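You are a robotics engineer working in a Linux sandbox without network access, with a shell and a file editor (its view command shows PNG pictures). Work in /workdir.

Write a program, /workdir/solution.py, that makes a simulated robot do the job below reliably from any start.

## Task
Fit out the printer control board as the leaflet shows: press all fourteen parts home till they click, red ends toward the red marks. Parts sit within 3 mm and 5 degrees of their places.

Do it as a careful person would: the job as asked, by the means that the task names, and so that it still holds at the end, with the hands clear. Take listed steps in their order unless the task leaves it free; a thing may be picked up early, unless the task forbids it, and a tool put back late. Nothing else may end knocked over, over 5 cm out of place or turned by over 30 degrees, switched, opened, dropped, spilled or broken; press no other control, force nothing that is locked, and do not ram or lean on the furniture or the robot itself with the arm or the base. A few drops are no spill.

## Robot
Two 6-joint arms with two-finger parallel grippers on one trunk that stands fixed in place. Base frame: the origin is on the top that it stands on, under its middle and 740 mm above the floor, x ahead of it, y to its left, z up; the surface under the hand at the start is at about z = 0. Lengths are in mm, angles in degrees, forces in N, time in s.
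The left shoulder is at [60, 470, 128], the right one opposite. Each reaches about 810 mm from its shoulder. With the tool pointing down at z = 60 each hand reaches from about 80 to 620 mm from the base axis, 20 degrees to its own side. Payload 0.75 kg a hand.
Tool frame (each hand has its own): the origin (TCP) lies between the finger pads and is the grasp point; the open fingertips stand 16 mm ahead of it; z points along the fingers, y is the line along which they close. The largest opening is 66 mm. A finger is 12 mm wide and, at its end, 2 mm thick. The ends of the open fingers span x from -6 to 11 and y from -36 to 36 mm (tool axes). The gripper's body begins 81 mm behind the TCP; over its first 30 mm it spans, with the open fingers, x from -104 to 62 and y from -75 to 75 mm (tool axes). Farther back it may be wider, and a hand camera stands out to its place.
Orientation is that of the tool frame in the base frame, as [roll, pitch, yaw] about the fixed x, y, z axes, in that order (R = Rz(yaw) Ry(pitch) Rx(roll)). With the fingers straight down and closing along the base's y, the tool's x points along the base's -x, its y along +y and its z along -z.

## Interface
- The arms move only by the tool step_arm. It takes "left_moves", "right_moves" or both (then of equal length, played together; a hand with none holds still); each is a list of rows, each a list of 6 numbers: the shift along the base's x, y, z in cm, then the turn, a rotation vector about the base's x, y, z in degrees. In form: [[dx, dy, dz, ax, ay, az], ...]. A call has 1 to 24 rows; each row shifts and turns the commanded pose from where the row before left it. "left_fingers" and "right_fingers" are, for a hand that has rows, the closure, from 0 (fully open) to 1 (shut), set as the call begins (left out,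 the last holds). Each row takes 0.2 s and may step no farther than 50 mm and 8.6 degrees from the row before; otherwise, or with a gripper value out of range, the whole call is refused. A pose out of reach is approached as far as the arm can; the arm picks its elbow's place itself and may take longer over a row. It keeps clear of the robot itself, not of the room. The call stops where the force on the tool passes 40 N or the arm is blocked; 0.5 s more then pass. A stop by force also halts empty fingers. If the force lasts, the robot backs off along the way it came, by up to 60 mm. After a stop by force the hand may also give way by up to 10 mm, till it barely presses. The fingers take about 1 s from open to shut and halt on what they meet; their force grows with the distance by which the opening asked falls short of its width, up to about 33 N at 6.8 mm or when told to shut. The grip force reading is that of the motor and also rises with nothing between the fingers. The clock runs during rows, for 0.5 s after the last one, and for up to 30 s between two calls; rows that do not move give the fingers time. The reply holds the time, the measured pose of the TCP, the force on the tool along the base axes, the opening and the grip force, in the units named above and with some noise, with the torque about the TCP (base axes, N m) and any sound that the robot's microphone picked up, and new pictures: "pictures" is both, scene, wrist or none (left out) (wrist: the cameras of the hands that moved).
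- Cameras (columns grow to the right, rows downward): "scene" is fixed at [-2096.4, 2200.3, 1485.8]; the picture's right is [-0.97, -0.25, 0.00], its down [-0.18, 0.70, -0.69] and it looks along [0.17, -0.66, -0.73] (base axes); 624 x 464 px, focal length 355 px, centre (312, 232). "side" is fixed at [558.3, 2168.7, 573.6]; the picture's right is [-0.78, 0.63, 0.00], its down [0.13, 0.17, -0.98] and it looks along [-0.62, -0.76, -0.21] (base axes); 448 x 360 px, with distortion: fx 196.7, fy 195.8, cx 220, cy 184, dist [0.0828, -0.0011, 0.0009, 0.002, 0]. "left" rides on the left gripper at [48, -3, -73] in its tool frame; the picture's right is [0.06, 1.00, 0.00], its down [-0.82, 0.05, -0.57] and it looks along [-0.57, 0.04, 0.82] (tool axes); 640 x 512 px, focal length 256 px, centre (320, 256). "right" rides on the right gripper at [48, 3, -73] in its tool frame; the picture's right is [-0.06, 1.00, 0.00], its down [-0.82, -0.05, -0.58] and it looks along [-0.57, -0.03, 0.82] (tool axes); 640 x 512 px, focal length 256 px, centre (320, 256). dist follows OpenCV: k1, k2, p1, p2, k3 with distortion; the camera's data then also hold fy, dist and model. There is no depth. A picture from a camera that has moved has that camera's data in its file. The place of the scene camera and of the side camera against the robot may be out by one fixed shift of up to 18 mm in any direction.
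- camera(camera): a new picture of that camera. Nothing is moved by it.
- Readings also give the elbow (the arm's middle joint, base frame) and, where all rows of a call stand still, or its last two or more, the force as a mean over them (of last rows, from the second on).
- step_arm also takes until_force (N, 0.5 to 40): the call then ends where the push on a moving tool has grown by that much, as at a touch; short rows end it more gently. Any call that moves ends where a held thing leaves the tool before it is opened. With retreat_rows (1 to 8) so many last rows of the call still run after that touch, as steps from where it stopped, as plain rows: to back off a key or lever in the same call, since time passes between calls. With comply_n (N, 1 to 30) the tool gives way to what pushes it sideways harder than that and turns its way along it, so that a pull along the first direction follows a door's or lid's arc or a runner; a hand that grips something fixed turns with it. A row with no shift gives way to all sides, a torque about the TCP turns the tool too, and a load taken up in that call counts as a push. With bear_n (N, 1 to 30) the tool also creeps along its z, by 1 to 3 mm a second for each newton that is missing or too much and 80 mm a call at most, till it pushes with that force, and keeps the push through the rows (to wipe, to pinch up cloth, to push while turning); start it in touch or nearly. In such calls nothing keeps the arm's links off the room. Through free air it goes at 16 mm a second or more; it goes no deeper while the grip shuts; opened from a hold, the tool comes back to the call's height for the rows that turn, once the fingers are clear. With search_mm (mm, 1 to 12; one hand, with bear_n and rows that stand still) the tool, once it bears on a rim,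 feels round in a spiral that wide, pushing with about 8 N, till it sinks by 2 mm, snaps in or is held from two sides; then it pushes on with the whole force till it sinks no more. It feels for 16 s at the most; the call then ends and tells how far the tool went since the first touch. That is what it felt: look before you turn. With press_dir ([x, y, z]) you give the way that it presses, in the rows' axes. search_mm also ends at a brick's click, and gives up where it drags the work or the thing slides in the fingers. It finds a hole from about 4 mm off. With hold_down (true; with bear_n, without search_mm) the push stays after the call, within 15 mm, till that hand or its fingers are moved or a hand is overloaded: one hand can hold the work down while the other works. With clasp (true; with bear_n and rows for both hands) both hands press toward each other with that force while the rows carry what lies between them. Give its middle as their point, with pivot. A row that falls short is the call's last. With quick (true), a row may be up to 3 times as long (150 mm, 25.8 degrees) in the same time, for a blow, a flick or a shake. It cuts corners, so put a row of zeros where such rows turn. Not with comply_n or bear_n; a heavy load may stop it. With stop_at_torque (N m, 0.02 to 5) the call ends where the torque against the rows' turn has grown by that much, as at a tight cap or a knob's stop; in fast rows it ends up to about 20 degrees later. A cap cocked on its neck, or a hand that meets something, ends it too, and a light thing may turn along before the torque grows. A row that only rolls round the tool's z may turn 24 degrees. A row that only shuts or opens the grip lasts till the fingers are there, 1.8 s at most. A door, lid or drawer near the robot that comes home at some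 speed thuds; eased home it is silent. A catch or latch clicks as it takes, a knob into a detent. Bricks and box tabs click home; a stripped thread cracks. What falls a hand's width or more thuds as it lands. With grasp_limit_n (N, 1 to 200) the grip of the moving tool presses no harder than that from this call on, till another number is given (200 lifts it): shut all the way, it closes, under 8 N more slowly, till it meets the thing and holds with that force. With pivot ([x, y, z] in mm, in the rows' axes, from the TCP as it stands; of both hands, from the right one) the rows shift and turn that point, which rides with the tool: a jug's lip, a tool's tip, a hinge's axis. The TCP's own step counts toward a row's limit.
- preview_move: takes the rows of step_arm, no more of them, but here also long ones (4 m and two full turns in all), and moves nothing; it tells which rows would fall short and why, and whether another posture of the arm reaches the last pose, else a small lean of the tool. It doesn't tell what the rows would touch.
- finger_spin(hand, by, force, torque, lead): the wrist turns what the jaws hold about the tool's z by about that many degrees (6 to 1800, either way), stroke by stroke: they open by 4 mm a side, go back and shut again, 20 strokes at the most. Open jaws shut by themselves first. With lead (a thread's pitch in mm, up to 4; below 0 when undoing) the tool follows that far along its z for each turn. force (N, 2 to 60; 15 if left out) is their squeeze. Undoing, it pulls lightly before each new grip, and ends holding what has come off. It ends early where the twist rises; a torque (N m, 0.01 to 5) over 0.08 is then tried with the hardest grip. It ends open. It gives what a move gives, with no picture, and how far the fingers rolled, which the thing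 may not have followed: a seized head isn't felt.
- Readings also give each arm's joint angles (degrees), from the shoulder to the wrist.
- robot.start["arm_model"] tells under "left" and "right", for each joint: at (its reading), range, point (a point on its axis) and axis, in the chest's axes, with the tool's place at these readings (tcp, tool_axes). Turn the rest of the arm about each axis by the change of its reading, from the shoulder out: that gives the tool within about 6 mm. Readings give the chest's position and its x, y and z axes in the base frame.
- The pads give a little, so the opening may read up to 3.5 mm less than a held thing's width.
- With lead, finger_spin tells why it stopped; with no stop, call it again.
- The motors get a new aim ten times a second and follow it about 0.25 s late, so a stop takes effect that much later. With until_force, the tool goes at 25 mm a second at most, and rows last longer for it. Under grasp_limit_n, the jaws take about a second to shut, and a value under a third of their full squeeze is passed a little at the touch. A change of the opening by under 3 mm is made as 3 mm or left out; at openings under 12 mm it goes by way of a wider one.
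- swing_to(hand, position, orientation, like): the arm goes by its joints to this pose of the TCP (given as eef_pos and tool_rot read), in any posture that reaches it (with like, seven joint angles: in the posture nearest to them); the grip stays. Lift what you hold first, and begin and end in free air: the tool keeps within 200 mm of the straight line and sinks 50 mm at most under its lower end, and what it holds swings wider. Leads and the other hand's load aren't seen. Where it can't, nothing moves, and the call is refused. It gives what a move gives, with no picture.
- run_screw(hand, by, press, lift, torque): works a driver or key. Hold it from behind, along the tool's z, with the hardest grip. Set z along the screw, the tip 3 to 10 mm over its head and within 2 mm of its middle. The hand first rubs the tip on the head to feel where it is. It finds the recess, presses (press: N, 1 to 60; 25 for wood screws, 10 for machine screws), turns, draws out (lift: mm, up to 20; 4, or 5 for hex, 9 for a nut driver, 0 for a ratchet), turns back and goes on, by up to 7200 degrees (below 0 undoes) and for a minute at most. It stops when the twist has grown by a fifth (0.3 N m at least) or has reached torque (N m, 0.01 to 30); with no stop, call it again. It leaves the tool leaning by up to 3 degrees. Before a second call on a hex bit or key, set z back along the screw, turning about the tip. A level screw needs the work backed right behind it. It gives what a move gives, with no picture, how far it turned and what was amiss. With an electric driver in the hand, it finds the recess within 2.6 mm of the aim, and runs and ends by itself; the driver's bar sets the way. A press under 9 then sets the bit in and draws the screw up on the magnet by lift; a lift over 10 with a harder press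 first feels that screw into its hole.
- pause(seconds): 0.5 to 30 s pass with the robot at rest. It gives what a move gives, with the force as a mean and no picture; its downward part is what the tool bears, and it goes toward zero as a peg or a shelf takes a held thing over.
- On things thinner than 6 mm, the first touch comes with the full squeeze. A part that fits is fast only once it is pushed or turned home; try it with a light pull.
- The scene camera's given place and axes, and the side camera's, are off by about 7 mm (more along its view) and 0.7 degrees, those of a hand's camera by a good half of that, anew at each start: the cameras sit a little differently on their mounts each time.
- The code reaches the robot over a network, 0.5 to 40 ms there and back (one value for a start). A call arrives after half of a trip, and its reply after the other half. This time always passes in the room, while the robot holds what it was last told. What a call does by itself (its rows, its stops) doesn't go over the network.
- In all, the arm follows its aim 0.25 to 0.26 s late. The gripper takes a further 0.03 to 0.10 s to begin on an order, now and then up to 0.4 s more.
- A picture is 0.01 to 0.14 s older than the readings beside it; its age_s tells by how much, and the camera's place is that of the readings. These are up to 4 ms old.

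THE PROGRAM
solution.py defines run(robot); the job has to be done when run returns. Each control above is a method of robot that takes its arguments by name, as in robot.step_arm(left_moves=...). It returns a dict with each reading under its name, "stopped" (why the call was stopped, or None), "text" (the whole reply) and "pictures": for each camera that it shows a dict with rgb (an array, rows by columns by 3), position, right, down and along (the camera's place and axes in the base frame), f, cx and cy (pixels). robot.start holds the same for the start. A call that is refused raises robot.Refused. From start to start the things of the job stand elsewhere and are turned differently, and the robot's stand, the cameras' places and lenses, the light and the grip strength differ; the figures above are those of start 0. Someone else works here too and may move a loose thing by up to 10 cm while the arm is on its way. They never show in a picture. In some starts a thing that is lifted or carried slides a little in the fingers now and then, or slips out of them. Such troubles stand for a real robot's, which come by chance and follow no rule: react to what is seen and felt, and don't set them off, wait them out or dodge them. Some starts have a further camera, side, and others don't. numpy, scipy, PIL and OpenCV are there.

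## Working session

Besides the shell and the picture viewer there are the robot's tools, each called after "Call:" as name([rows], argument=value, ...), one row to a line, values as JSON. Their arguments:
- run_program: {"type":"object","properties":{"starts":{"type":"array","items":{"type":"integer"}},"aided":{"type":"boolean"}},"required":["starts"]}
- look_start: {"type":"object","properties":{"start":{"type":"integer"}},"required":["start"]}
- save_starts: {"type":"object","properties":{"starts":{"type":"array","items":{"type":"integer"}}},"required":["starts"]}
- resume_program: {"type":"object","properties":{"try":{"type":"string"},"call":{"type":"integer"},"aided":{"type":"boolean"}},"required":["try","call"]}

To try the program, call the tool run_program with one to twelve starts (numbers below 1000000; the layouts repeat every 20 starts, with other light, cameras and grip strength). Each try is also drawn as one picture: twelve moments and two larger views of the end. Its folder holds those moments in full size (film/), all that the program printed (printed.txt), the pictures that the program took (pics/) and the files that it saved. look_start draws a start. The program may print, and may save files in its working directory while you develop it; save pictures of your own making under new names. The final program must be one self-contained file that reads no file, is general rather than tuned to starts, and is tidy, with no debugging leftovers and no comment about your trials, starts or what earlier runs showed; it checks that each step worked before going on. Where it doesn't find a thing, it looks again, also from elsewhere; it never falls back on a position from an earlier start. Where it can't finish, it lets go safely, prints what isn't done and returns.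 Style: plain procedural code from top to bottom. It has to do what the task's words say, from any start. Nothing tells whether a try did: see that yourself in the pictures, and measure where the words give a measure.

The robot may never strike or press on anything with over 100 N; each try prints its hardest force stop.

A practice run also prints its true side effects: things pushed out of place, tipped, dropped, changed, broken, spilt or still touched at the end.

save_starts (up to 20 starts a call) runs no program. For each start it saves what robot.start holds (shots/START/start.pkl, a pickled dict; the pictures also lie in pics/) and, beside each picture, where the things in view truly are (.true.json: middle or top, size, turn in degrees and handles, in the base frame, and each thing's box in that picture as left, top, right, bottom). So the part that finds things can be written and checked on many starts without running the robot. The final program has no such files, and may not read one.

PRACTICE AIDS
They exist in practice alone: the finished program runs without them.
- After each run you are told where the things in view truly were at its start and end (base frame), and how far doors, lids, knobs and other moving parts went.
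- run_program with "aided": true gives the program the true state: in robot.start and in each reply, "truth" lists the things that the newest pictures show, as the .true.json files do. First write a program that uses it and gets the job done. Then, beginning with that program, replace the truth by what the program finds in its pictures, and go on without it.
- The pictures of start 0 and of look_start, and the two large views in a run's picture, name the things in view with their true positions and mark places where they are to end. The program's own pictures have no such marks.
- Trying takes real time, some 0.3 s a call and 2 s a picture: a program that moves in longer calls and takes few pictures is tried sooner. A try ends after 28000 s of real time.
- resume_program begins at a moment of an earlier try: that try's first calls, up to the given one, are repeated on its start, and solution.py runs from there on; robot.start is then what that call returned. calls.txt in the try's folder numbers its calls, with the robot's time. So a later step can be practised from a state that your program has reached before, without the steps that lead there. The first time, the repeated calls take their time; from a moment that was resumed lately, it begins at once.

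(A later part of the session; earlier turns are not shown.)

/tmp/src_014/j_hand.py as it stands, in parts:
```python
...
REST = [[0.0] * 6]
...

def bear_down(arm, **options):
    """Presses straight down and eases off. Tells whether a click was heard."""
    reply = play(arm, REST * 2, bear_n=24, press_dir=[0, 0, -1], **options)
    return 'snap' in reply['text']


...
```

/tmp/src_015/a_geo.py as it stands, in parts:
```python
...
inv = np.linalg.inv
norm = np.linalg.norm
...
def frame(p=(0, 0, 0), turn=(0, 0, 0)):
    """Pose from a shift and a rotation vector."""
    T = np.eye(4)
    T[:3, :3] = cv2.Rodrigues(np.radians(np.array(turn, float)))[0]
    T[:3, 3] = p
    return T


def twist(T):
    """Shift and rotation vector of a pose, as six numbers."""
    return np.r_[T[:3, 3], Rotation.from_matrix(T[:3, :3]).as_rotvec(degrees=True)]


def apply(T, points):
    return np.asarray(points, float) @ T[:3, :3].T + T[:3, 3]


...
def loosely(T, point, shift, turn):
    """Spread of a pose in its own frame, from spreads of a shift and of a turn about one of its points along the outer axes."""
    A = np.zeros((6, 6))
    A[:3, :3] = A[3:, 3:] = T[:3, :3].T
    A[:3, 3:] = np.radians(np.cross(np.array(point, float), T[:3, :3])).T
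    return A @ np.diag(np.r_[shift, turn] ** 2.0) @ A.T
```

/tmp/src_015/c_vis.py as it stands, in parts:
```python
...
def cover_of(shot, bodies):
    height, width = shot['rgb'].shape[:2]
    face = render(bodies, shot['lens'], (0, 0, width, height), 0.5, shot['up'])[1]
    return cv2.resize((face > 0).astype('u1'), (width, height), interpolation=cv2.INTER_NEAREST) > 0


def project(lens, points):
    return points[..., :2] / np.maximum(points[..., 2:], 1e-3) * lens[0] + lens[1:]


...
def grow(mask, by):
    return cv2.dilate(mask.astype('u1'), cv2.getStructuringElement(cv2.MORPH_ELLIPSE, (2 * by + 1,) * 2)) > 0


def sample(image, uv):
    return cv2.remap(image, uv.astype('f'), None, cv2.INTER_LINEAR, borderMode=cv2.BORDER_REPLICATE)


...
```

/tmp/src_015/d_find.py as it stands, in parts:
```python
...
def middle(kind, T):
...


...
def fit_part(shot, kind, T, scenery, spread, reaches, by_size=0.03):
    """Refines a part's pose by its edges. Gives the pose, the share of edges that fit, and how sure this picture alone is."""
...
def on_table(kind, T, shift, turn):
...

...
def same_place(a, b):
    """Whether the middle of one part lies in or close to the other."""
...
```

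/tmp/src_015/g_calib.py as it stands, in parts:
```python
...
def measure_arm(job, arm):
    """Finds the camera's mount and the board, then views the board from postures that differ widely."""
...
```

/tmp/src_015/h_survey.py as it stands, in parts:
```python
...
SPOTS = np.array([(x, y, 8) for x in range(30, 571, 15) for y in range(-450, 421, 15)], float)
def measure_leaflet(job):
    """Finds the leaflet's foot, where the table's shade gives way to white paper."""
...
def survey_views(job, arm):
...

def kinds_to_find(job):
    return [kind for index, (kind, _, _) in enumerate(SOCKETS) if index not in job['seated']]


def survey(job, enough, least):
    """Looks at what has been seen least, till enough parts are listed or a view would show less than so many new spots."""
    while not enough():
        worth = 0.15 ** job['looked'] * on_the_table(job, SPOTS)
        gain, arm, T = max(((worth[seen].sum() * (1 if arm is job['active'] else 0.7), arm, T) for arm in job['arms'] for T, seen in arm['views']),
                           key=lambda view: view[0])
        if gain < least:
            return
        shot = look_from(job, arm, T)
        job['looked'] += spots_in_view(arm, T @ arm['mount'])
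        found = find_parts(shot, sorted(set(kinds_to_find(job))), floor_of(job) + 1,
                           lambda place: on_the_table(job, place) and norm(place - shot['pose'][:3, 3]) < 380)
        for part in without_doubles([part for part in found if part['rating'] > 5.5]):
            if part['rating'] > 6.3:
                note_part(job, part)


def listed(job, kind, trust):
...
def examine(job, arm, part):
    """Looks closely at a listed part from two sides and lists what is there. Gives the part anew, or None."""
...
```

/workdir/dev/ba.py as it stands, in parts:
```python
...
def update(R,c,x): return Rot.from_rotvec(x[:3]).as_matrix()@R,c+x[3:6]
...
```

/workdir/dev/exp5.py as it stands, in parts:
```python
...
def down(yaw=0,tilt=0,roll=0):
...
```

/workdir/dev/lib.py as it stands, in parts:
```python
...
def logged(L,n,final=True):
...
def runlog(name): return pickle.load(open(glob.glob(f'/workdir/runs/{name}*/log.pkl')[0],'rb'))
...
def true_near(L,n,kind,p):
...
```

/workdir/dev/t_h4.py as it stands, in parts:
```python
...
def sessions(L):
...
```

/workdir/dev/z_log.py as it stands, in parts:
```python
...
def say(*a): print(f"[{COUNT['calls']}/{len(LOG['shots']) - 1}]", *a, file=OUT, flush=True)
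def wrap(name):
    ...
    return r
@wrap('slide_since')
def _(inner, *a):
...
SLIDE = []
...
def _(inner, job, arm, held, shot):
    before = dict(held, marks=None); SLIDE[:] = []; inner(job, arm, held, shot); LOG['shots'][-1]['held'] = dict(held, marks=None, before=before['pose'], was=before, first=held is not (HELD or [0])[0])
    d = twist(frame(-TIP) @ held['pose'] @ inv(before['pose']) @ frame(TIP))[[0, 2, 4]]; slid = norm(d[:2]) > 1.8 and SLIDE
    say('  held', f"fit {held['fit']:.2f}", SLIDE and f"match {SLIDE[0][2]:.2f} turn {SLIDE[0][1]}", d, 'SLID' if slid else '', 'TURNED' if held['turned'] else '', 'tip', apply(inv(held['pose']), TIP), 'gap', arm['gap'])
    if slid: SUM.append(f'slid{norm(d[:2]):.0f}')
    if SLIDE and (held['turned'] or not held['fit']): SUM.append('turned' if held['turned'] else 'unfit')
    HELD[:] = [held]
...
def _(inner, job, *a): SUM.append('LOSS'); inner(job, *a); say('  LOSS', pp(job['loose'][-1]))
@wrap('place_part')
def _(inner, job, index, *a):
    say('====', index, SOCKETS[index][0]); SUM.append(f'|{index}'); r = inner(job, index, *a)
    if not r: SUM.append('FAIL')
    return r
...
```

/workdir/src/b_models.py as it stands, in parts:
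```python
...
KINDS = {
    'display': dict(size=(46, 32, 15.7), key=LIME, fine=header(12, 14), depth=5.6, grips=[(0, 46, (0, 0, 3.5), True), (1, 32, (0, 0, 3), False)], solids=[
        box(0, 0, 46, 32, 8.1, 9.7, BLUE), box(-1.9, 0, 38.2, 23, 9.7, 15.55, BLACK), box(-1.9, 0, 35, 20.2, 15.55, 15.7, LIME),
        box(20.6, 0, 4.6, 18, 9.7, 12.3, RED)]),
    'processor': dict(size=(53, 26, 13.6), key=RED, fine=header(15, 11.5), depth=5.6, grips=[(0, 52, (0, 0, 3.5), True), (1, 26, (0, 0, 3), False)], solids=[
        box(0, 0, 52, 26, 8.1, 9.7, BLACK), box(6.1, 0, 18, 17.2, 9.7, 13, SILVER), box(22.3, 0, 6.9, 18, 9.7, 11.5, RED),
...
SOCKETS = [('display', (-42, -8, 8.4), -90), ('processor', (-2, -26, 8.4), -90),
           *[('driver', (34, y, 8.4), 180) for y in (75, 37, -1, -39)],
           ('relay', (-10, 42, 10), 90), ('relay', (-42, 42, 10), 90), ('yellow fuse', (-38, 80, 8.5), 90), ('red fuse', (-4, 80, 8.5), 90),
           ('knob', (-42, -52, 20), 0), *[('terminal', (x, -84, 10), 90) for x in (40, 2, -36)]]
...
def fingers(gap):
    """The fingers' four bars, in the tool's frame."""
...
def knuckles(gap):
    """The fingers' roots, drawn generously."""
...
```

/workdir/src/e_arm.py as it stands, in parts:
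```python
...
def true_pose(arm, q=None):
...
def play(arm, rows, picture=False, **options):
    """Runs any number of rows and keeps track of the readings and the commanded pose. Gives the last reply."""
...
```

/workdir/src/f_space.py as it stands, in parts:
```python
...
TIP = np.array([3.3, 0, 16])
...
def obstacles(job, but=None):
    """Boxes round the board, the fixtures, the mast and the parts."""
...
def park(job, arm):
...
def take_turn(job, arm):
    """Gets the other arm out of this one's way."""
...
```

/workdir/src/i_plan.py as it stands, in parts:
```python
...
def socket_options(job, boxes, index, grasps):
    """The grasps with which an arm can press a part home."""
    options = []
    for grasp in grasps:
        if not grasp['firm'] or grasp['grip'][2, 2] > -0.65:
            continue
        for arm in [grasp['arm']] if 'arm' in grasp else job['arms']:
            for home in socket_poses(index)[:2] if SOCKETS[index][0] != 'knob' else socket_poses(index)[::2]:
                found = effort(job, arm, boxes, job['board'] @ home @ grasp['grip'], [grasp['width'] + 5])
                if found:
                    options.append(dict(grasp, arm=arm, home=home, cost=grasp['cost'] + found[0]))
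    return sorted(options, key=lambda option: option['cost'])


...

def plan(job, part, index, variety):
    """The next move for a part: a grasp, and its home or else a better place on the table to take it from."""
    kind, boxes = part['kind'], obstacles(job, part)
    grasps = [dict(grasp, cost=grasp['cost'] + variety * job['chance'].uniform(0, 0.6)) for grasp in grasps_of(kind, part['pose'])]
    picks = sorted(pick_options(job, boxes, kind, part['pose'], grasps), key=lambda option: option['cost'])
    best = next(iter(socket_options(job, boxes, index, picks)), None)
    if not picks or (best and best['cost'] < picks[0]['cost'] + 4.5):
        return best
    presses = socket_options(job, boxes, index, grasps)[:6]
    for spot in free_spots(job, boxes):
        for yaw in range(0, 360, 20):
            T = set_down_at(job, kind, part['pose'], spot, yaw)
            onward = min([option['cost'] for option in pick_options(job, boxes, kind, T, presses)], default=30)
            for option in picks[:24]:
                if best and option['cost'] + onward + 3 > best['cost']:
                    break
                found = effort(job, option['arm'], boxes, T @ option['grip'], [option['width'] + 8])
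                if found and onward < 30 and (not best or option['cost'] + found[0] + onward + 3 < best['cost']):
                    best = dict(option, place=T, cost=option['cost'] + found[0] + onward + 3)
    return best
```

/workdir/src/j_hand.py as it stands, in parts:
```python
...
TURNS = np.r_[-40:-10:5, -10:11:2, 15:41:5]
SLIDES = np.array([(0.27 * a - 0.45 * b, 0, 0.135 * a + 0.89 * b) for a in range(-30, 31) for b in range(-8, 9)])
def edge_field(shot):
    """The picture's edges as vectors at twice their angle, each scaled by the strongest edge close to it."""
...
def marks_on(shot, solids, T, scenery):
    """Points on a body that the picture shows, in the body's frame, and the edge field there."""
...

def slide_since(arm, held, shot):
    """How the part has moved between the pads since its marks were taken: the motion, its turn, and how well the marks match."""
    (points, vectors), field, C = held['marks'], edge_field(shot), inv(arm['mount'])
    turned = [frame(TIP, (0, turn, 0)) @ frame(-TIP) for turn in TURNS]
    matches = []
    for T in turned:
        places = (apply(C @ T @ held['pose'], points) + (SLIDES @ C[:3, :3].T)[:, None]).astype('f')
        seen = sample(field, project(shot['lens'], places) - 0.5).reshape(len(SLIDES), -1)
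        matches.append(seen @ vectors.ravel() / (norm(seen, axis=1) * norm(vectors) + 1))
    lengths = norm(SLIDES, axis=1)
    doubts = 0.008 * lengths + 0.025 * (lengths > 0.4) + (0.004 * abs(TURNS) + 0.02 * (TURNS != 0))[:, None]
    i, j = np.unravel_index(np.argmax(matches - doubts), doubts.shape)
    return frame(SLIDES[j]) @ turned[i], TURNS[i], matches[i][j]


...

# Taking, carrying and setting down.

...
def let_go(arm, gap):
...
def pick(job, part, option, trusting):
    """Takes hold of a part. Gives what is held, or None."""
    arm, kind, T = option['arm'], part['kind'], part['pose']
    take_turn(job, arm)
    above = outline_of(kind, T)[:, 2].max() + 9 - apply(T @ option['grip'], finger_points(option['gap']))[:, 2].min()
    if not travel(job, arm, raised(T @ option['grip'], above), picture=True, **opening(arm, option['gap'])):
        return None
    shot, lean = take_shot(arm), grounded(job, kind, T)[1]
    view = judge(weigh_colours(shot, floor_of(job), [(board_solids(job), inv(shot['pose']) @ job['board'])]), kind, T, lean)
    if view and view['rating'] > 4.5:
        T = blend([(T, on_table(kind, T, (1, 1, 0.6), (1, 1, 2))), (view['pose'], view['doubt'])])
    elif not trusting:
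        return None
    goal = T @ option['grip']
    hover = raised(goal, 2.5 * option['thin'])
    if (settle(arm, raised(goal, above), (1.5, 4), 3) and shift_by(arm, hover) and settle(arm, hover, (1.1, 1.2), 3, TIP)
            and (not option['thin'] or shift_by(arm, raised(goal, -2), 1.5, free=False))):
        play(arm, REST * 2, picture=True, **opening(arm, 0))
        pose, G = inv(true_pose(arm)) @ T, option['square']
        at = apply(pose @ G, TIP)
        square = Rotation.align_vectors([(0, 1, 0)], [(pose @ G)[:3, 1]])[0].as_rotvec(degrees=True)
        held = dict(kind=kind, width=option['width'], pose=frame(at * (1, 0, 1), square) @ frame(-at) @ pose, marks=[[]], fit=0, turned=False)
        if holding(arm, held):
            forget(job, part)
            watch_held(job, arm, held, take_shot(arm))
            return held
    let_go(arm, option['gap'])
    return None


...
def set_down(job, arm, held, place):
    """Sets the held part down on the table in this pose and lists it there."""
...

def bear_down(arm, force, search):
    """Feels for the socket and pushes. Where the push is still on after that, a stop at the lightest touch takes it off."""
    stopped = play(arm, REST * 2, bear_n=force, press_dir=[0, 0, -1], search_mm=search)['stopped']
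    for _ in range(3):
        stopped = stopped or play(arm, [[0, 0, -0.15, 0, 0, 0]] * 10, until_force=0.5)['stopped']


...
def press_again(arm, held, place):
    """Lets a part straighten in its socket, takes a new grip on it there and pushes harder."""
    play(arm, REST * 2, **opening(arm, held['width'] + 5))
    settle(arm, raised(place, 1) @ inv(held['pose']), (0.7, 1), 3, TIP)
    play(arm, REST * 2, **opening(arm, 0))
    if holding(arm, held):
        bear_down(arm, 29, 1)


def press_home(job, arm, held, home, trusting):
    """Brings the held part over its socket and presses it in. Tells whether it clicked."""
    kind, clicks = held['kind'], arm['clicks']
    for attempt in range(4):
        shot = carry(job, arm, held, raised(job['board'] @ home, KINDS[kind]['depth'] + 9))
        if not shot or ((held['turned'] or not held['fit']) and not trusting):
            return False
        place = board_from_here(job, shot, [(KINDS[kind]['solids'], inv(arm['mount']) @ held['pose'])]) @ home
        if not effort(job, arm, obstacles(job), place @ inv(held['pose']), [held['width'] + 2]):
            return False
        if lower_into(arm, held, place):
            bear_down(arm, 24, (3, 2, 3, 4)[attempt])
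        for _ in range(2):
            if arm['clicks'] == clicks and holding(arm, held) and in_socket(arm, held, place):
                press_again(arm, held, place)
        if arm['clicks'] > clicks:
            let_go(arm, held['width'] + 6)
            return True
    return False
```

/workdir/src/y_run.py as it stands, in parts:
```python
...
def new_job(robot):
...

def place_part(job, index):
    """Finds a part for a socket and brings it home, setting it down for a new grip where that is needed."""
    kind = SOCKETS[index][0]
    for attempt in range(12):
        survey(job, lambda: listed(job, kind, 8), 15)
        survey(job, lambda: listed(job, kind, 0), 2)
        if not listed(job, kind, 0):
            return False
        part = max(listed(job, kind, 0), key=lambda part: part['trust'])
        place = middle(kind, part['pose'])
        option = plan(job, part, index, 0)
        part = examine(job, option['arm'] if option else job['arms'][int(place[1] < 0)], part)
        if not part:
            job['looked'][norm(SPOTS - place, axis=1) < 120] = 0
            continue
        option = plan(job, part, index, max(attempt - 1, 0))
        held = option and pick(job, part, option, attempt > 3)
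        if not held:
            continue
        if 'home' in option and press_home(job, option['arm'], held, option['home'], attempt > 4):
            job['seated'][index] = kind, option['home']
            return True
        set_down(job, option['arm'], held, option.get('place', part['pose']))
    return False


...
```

```bash
cd /workdir; python3 - <<'EOF'
def sub(path,a,b):
    s=open(path).read(); assert s.count(a)>=1,(path,a); open(path,'w').write(s.replace(a,b,1))
P='src/j_hand.py'
s=open(P).read()
a=s.index("def slide_since"); b=s.index("# Taking, carrying")
s=s[:a]+'''def slides_since(arm, held, shot):
    """The likeliest plain slide of the part since its marks were taken, and the likeliest with any turn: its new pose, the turn and the match."""
    (points, vectors), field, C = held['marks'], edge_field(shot), inv(arm['mount'])
    found = []
    for turn in TURNS:
        T = frame(TIP, (0, turn, 0)) @ frame(-TIP) @ held['pose']
        places = (apply(C @ T, points) + (SLIDES @ C[:3, :3].T)[:, None]).astype('f')
        seen = sample(field, project(shot['lens'], places) - 0.5).reshape(len(SLIDES), -1)
        lengths = norm(SLIDES, axis=1)
        matches = seen @ vectors.ravel() / (norm(seen, axis=1) * norm(vectors) + 1) - 0.008 * lengths - 0.025 * (lengths > 0.4)
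        found.append(dict(pose=frame(SLIDES[matches.argmax()]) @ T, turn=turn, match=matches.max() - 0.004 * abs(turn)))
    return found[TURNS.tolist().index(0)], max(found, key=lambda slide: slide['match'])


def watch_held(job, arm, held, shot):
    """Follows the held part's pose in the hand, and notes how well it fits and whether it has turned there."""
    kind, tool, C = held['kind'], true_pose(arm, shot['q']), inv(arm['mount'])
    scenery = [(fingers(shot['gap'] + 0.8), C)] + [(KINDS[part['kind']]['solids'], inv(shot['pose']) @ part['pose']) for part in job['loose']]
    bare = dict(shot, hidden=grow(cover_of(shot, [(knuckles(shot['gap']), C)]), 3))
    if kind == 'relay':
        bare['rgb'] = cv2.morphologyEx(shot['rgb'], cv2.MORPH_OPEN, np.ones((5, 5)))

    def fitted(pose):
        return fit_part(bare, kind, tool @ pose, scenery, loosely(pose, apply(inv(pose), TIP), (0.8, 0.4, 0.6), (0.6, 0.3, 0.6)), (4, 3, 2))

    if len(held['marks'][0]) > 600:
        slide, turning = slides_since(arm, held, shot)
        if turning['match'] - slide['match'] + 0.3 * (fitted(turning['pose'])[1] - fitted(slide['pose'])[1]) > 0.06:
            slide = turning
        if slide['match'] > 0.36:
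            held.update(pose=slide['pose'], turned=held['turned'] or abs(slide['turn']) > 3)
        else:
            held['fit'] = 0
    T, edges, _ = fitted(held['pose'])
    if edges > max(held['fit'], 0.44):
        held.update(pose=inv(tool) @ T, fit=edges)
    held['marks'] = marks_on(shot, KINDS[kind]['solids'], C @ held['pose'], scenery)


'''+s[b:]
open(P,'w').write(s)
sub(P,'''def bear_down(arm, force, search):
    """Feels for the socket and pushes. Where the push is still on after that, a stop at the lightest touch takes it off."""
    stopped = play(arm, REST * 2, bear_n=force, press_dir=[0, 0, -1], search_mm=search)['stopped']
''','''def bear_down(arm, **options):
    """Pushes straight down. Where the push is still on after that, a stop at the lightest touch takes it off."""
    stopped = play(arm, REST * 6, press_dir=[0, 0, -1], **options)['stopped']
''')
sub(P,"bear_down(arm, 29, 1)","bear_down(arm, bear_n=28)")
sub(P,"bear_down(arm, 24, (3, 2, 3, 4)[attempt])","bear_down(arm, bear_n=24, search_mm=(3, 2, 3, 4)[attempt])")
sub(P,"""    elif not trusting:
        return None
""","""    elif not trusting and fit_part(shot, kind, T, [], on_table(kind, T, (1, 1, 0.6), (1, 1, 2)), (4, 3, 2))[1] < 0.45:
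        return None
""")
Z='dev/z_log.py'
sub(Z,"@wrap('slide_since')","@wrap('slides_since')")
sub(Z,'''f"match {SLIDE[0][2]:.2f} turn {SLIDE[0][1]}"''','''f"match {SLIDE[0][0]['match']:.2f} " + (f"turn {SLIDE[0][1]['turn']} {SLIDE[0][1]['match']:.2f}" if SLIDE[0][1]['turn'] else '')''')
EOF
cat > dev/t_h9.py <<'EOF'
from lib import *
from t_h4 import sessions
# replays the tracker over logged holds and prints what is not quiet
for name in sys.argv[1:]:
    L=runlog(name)
    for ses in sessions(L):
        h=L['shots'][ses[0]]['held']; held=dict(kind=h['kind'],width=h['width'],pose=h['before'],marks=[[]],fit=0,turned=False)
        for n in ses:
            arm,s=logged(L,n,False); was=held['pose']; held['turned']=False
            watch_held(dict(loose=L['shots'][min(n+1,ses[-1])]['state']['loose']),arm,held,s)
            d=twist(frame(-TIP)@held['pose']@inv(was)@frame(TIP))[[0,2,4]]; T=true_pose(arm)@held['pose']; t=true_near(L,n,h['kind'],middle(h['kind'],T))
            mine=np.degrees(np.arccos(min(T[2,2],1)))
            if n>ses[0] and (held['turned'] or not held['fit'] or norm(d[:2])>1.8 or t and abs(t['tilt']-mine)>3.5): print(name[-2:],n,h['kind'],f"fit {held['fit']:.2f}",d,f'tilt {mine:.0f}',t and t['tilt'])
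EOF
./py dev/t_h9.py 016_start24 016_start25 016_start26 016_start27 016_start28 016_start29 016_start30 016_start31; ./py - <<'EOF'
from lib import *
L=runlog('016_start28')
for n in (58,61,64,67):
    arm,s=logged(L,n,False); p=L['shots'][n-1]['found']; print(fit_part(s,p['kind'],p['pose'],[],on_table(p['kind'],p['pose'],(1,1,.6),(1,1,2)),(4,3,2))[1])
for name,n in (('016_start25',28),('015_start23',98)):
    L=runlog(name); arm,s=logged(L,n,False); p=L['shots'][n-1]['found']; print('moved',fit_part(s,p['kind'],p['pose'],[],on_table(p['kind'],p['pose'],(1,1,.6),(1,1,2)),(4,3,2))[1])
EOF
```

```text
24 30 display fit 0.00 [-0. -0. -0.] tilt 0 5
24 31 display fit 0.00 [-0. -0. -0.] tilt 5 2
25 78 yellow fuse fit 0.50 [ 0.24 -0.15 -0.03] tilt 90 97
25 88 red fuse fit 0.00 [-0.27 -0.14  0.  ] tilt 63 62
25 100 red fuse fit 0.81 [-0.36  2.05 -0.  ] tilt 0 21
25 101 red fuse fit 0.81 [-0.  0. -0.] tilt 80 101
26 65 driver fit 0.69 [ 0.9  -1.78 -0.  ] tilt 1 2
26 70 driver fit 0.70 [ 0.34  2.45 -0.  ] tilt 0 1
26 91 yellow fuse fit 0.81 [ -0.36  -1.3  -20.  ] tilt 20 20
26 102 red fuse fit 0.00 [-0.  0. -0.] tilt 90 90
29 50 driver fit 0.62 [-0.  0. -0.] tilt 0 6
29 92 knob fit 0.65 [-0.09  0.05 -0.12] tilt 0 4
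0.33381548523902893
0.42173758149147034
0.4647083580493927
0.41671451926231384
moved 0.016494227573275566
moved 0.0420229472219944
```

```bash
cd /workdir; sed -i 's/(4, 3, 2))\[1\] < 0.45:/(4, 3, 2))[1] < 0.3:/' src/j_hand.py; dev/inc 016_start29 3;  dev/inc 016_start29 4 | head -3; ./py - <<'EOF'
from lib import *
L=runlog('016_start29')
for n in range(46,52):
    s=L['shots'][n]; arm,sh=logged(L,n,False); tip=apply(true_pose(arm),TIP); print(n,true_near(L,n,'driver',tip))
for n in range(88,93):
    s=L['shots'][n]; arm,sh=logged(L,n,False); tip=apply(true_pose(arm),TIP); t=true_near(L,n,'knob',tip); print(n,t['centre'],t['tilt'], s.get('found') and np.degrees(np.arccos(s['found']['pose'][2,2])))
L=runlog('016_start25'); h=L['shots'][99]['held']; arm,s=logged(L,99,False); held=dict(h,marks=[[]]); watch_held(dict(loose=[]),arm,held,s)
arm,s=logged(L,100,False); print([(x['turn'],x['match']) for x in slides_since(arm,held,s)])
EOF
```

```text
[105/40] ==== 3 driver
[107/42] examine left driver [324.3 233.8 13. ] t10.5 -> driver [325.2 234.4 14.5] t11.6
[107/42] pick left w 10.1 gap 25.1 tilt 0 cost 0.5 home tip [-1. 0. 14.]
[111/44] held fit 0.60 [] [0.4 0.1 0. ] tip [-0.4 0.2 13.3] gap 8.8
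[113/45] held fit 0.67 match 0.73 turn 0 [-0. -0.1 0. ] tip [-0.5 0.1 13.2] gap 8.8
[118/45] press True [-0.4 -0.7 2.2 -0.1 -0.2 0. ] [-0.8 0.3 0.4 1.6 0.8 -0.1] 8.8
[120/45] ==== 4 driver
[125/47] examine right driver [456.1 -89. 13.1] t9.2 -> driver [455.6 -91.5 13. ] t10.2
[125/47] pick right w 12.7 gap 27.7 tilt 16 cost 1.7 home tip [-1.7 -0. 17.3]
46 {'name': 'stepper driver', 'centre': [449.0, -90.0, 14.0], 'size': [16.0, 21.0, 23.0], 'yaw': 114.0, 'tilt': 0, 'foot_top_z': [2.0, 25.0]}
47 {'name': 'stepper driver', 'centre': [449.0, -90.0, 14.0], 'size': [16.0, 21.0, 23.0], 'yaw': 114.0, 'tilt': 0, 'foot_top_z': [2.0, 25.0]}
48 {'name': 'stepper driver', 'centre': [449.0, -90.0, 14.0], 'size': [16.0, 21.0, 23.0], 'yaw': 114.0, 'tilt': 0, 'foot_top_z': [2.0, 25.0]}
49 {'name': 'stepper driver', 'centre': [448.0, -91.0, 14.0], 'size': [16.0, 21.0, 23.0], 'yaw': 112.0, 'tilt': 4, 'foot_top_z': [2.0, 27.0]}
50 {'name': 'stepper driver', 'centre': [379.0, 46.0, 50.0], 'size': [16.0, 21.0, 23.0], 'yaw': -92.0, 'tilt': 6, 'foot_top_z': [38.0, 63.0]}
51 {'name': 'stepper driver', 'centre': [379.0, 85.0, 34.0], 'size': [16.0, 21.0, 23.0], 'yaw': -90.0, 'tilt': 0, 'foot_top_z': [22.0, 45.0]}
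88 [470.0, -9.0, 10.0] 0 None
89 [470.0, -9.0, 10.0] 0 0.41122320224762693
90 [470.0, -9.0, 10.0] 0 None
91 [467.0, -7.0, 11.0] 5 None
92 [303.0, -6.0, 56.0] 4 None
[(np.int64(0), np.float64(0.6587921310779298)), (np.int64(-10), np.float64(0.7110230424949447))]
```

```bash
cd /workdir; python3 - <<'EOF'
def sub(path,a,b):
    s=open(path).read(); assert s.count(a)>=1,(path,a); open(path,'w').write(s.replace(a,b,1))
P='src/j_hand.py'
sub(P,"fitted(slide['pose'])[1]) > 0.06:","fitted(slide['pose'])[1]) > (0.015 if held['pressed'] else 0.06):")
sub(P,"""        held = dict(kind=kind, width=option['width'], pose=frame(at * (1, 0, 1), square) @ frame(-at) @ pose, marks=[[]], fit=0, turned=False)
""","""        held = dict(kind=kind, width=option['width'], pose=frame(at * (1, 0, 1), square) @ frame(-at) @ pose,
                    marks=[[]], fit=0, turned=False, pressed=False)
""")
sub(P,"""            let_go(arm, held['width'] + 6)
            return True
""","""            let_go(arm, held['width'] + 6)
            return True
        held['pressed'] = True
""")
sub('dev/t_h9.py',"turned=False)\n","turned=False,pressed=False)\n")
P='src/i_plan.py'
sub(P,'''def plan(job, part, index, variety):
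    """The next move for a part: a grasp, and its home or else a better place on the table to take it from."""
    kind, boxes = part['kind'], obstacles(job, part)
''','''def plan(job, part, its_turn, variety):
    """The next move for a part: a grasp, and its home or else a better place on the table to take it from."""
    kind, boxes = part['kind'], obstacles(job, part)
    index = next(index for index in open_sockets(job) if SOCKETS[index][0] == kind)
''')
sub(P,"    best = next(iter(socket_options(job, boxes, index, picks)), None)\n","    best = next(iter(socket_options(job, boxes, index, picks)), None) if its_turn else None\n")
sub(P,"options.append(dict(grasp, arm=arm, home=home,","options.append(dict(grasp, arm=arm, index=index, home=home,")
sub('src/h_survey.py','''def kinds_to_find(job):
    return [kind for index, (kind, _, _) in enumerate(SOCKETS) if index not in job['seated']]
''','''def open_sockets(job):
    return [index for index in range(len(SOCKETS)) if index not in job['seated']]


def kinds_to_find(job):
    return sorted({SOCKETS[index][0] for index in open_sockets(job)})
''')
s=open('src/h_survey.py').read().replace("sorted(set(kinds_to_find(job)))","kinds_to_find(job)"); open('src/h_survey.py','w').write(s)
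s=open('src/y_run.py').read()
s=s[:s.index("def place_part")]+'''def move_part(job, part, its_turn, attempt):
    """Looks at a listed part again, takes it up, and presses it home or sets it down. Tells whether it had a way to do so."""
    place, option = middle(part['kind'], part['pose']), plan(job, part, its_turn, 0)
    part = examine(job, option['arm'] if option else job['arms'][int(place[1] < 0)], part)
    if not part:
        job['looked'][norm(SPOTS - place, axis=1) < 120] = 0
        return True
    option = plan(job, part, its_turn, max(attempt - 1, 0))
    if not option:
        return False
    held = pick(job, part, option, attempt > 3)
    if held and 'home' in option and press_home(job, option['arm'], held, option['home'], attempt > 5):
        job['seated'][option['index']] = part['kind'], option['home']
        job['loose'] = [other for other in job['loose'] if other['kind'] in kinds_to_find(job)]
    elif held:
        set_down(job, option['arm'], held, option.get('place', part['pose']))
    return True


def make_room(job, part):
    """Moves one of the parts next to this one to a free place."""
    def distance(other):
        return norm(middle(other['kind'], other['pose']) - middle(part['kind'], part['pose']))

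    for other in sorted(job['loose'], key=distance):
        if not same_place(other, part) and distance(other) < 90 and plan(job, other, False, 0):
            return move_part(job, other, False, 0)
    return False


def fill_socket(job, index):
    """Finds a part for a socket and brings it home."""
    kind, blocked = SOCKETS[index][0], []
    for attempt in range(14):
        survey(job, lambda: listed(job, kind, 8), 15)
        survey(job, lambda: listed(job, kind, 0), 2)
        if index in job['seated'] or not listed(job, kind, 0):
            return
        part = max(listed(job, kind, 0), key=lambda part: min(part['trust'], 12) - 5 * sum(same_place(part, other) for other in blocked))
        if not move_part(job, part, True, attempt) and not make_room(job, part):
            blocked.append(part)


def fit_out(job):
    for arm in job['arms']:
        take_turn(job, arm)
        if not measure_arm(job, arm):
            print('The board was not found.')
            return
    measure_leaflet(job)
    for arm in job['arms']:
        arm['views'] = survey_views(job, arm)
    survey(job, lambda: False, 60)
    for _ in range(2):
        for index in open_sockets(job):
            fill_socket(job, index)
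        job['looked'][:] = 0


def run(robot):
    job = new_job(robot)
    try:
        fit_out(job)
    except robot.Refused as refusal:
        print('A move was refused:', refusal)
    for arm in job['arms']:
        park(job, arm)
    missing = [SOCKETS[index][0] for index in open_sockets(job)]
    print('Not fitted: ' + ', '.join(missing) if missing else 'All fourteen parts clicked home.')
'''
open('src/y_run.py','w').write(s)
sub('src/y_run.py',"""        survey(job, lambda: listed(job, kind, 8), 15)
        survey(job, lambda: listed(job, kind, 0), 2)
        if index in job['seated'] or not listed(job, kind, 0):
            return
""","""        if index in job['seated']:
            return
        survey(job, lambda: listed(job, kind, 8), 15)
        survey(job, lambda: listed(job, kind, 0), 2)
        if not listed(job, kind, 0):
            return
""")
Z='dev/z_log.py'
sub(Z,"@wrap('place_part')","@wrap('make_room')\ndef _(inner, *a): SUM.append('ROOM'); say('ROOM'); return inner(*a)\n@wrap('fill_socket')")
sub(Z,"    if not r: SUM.append('FAIL')","    if index not in job['seated']: SUM.append('FAIL')")
EOF
./mk dev/z_log.py
```

```text
1723 solution.py
```

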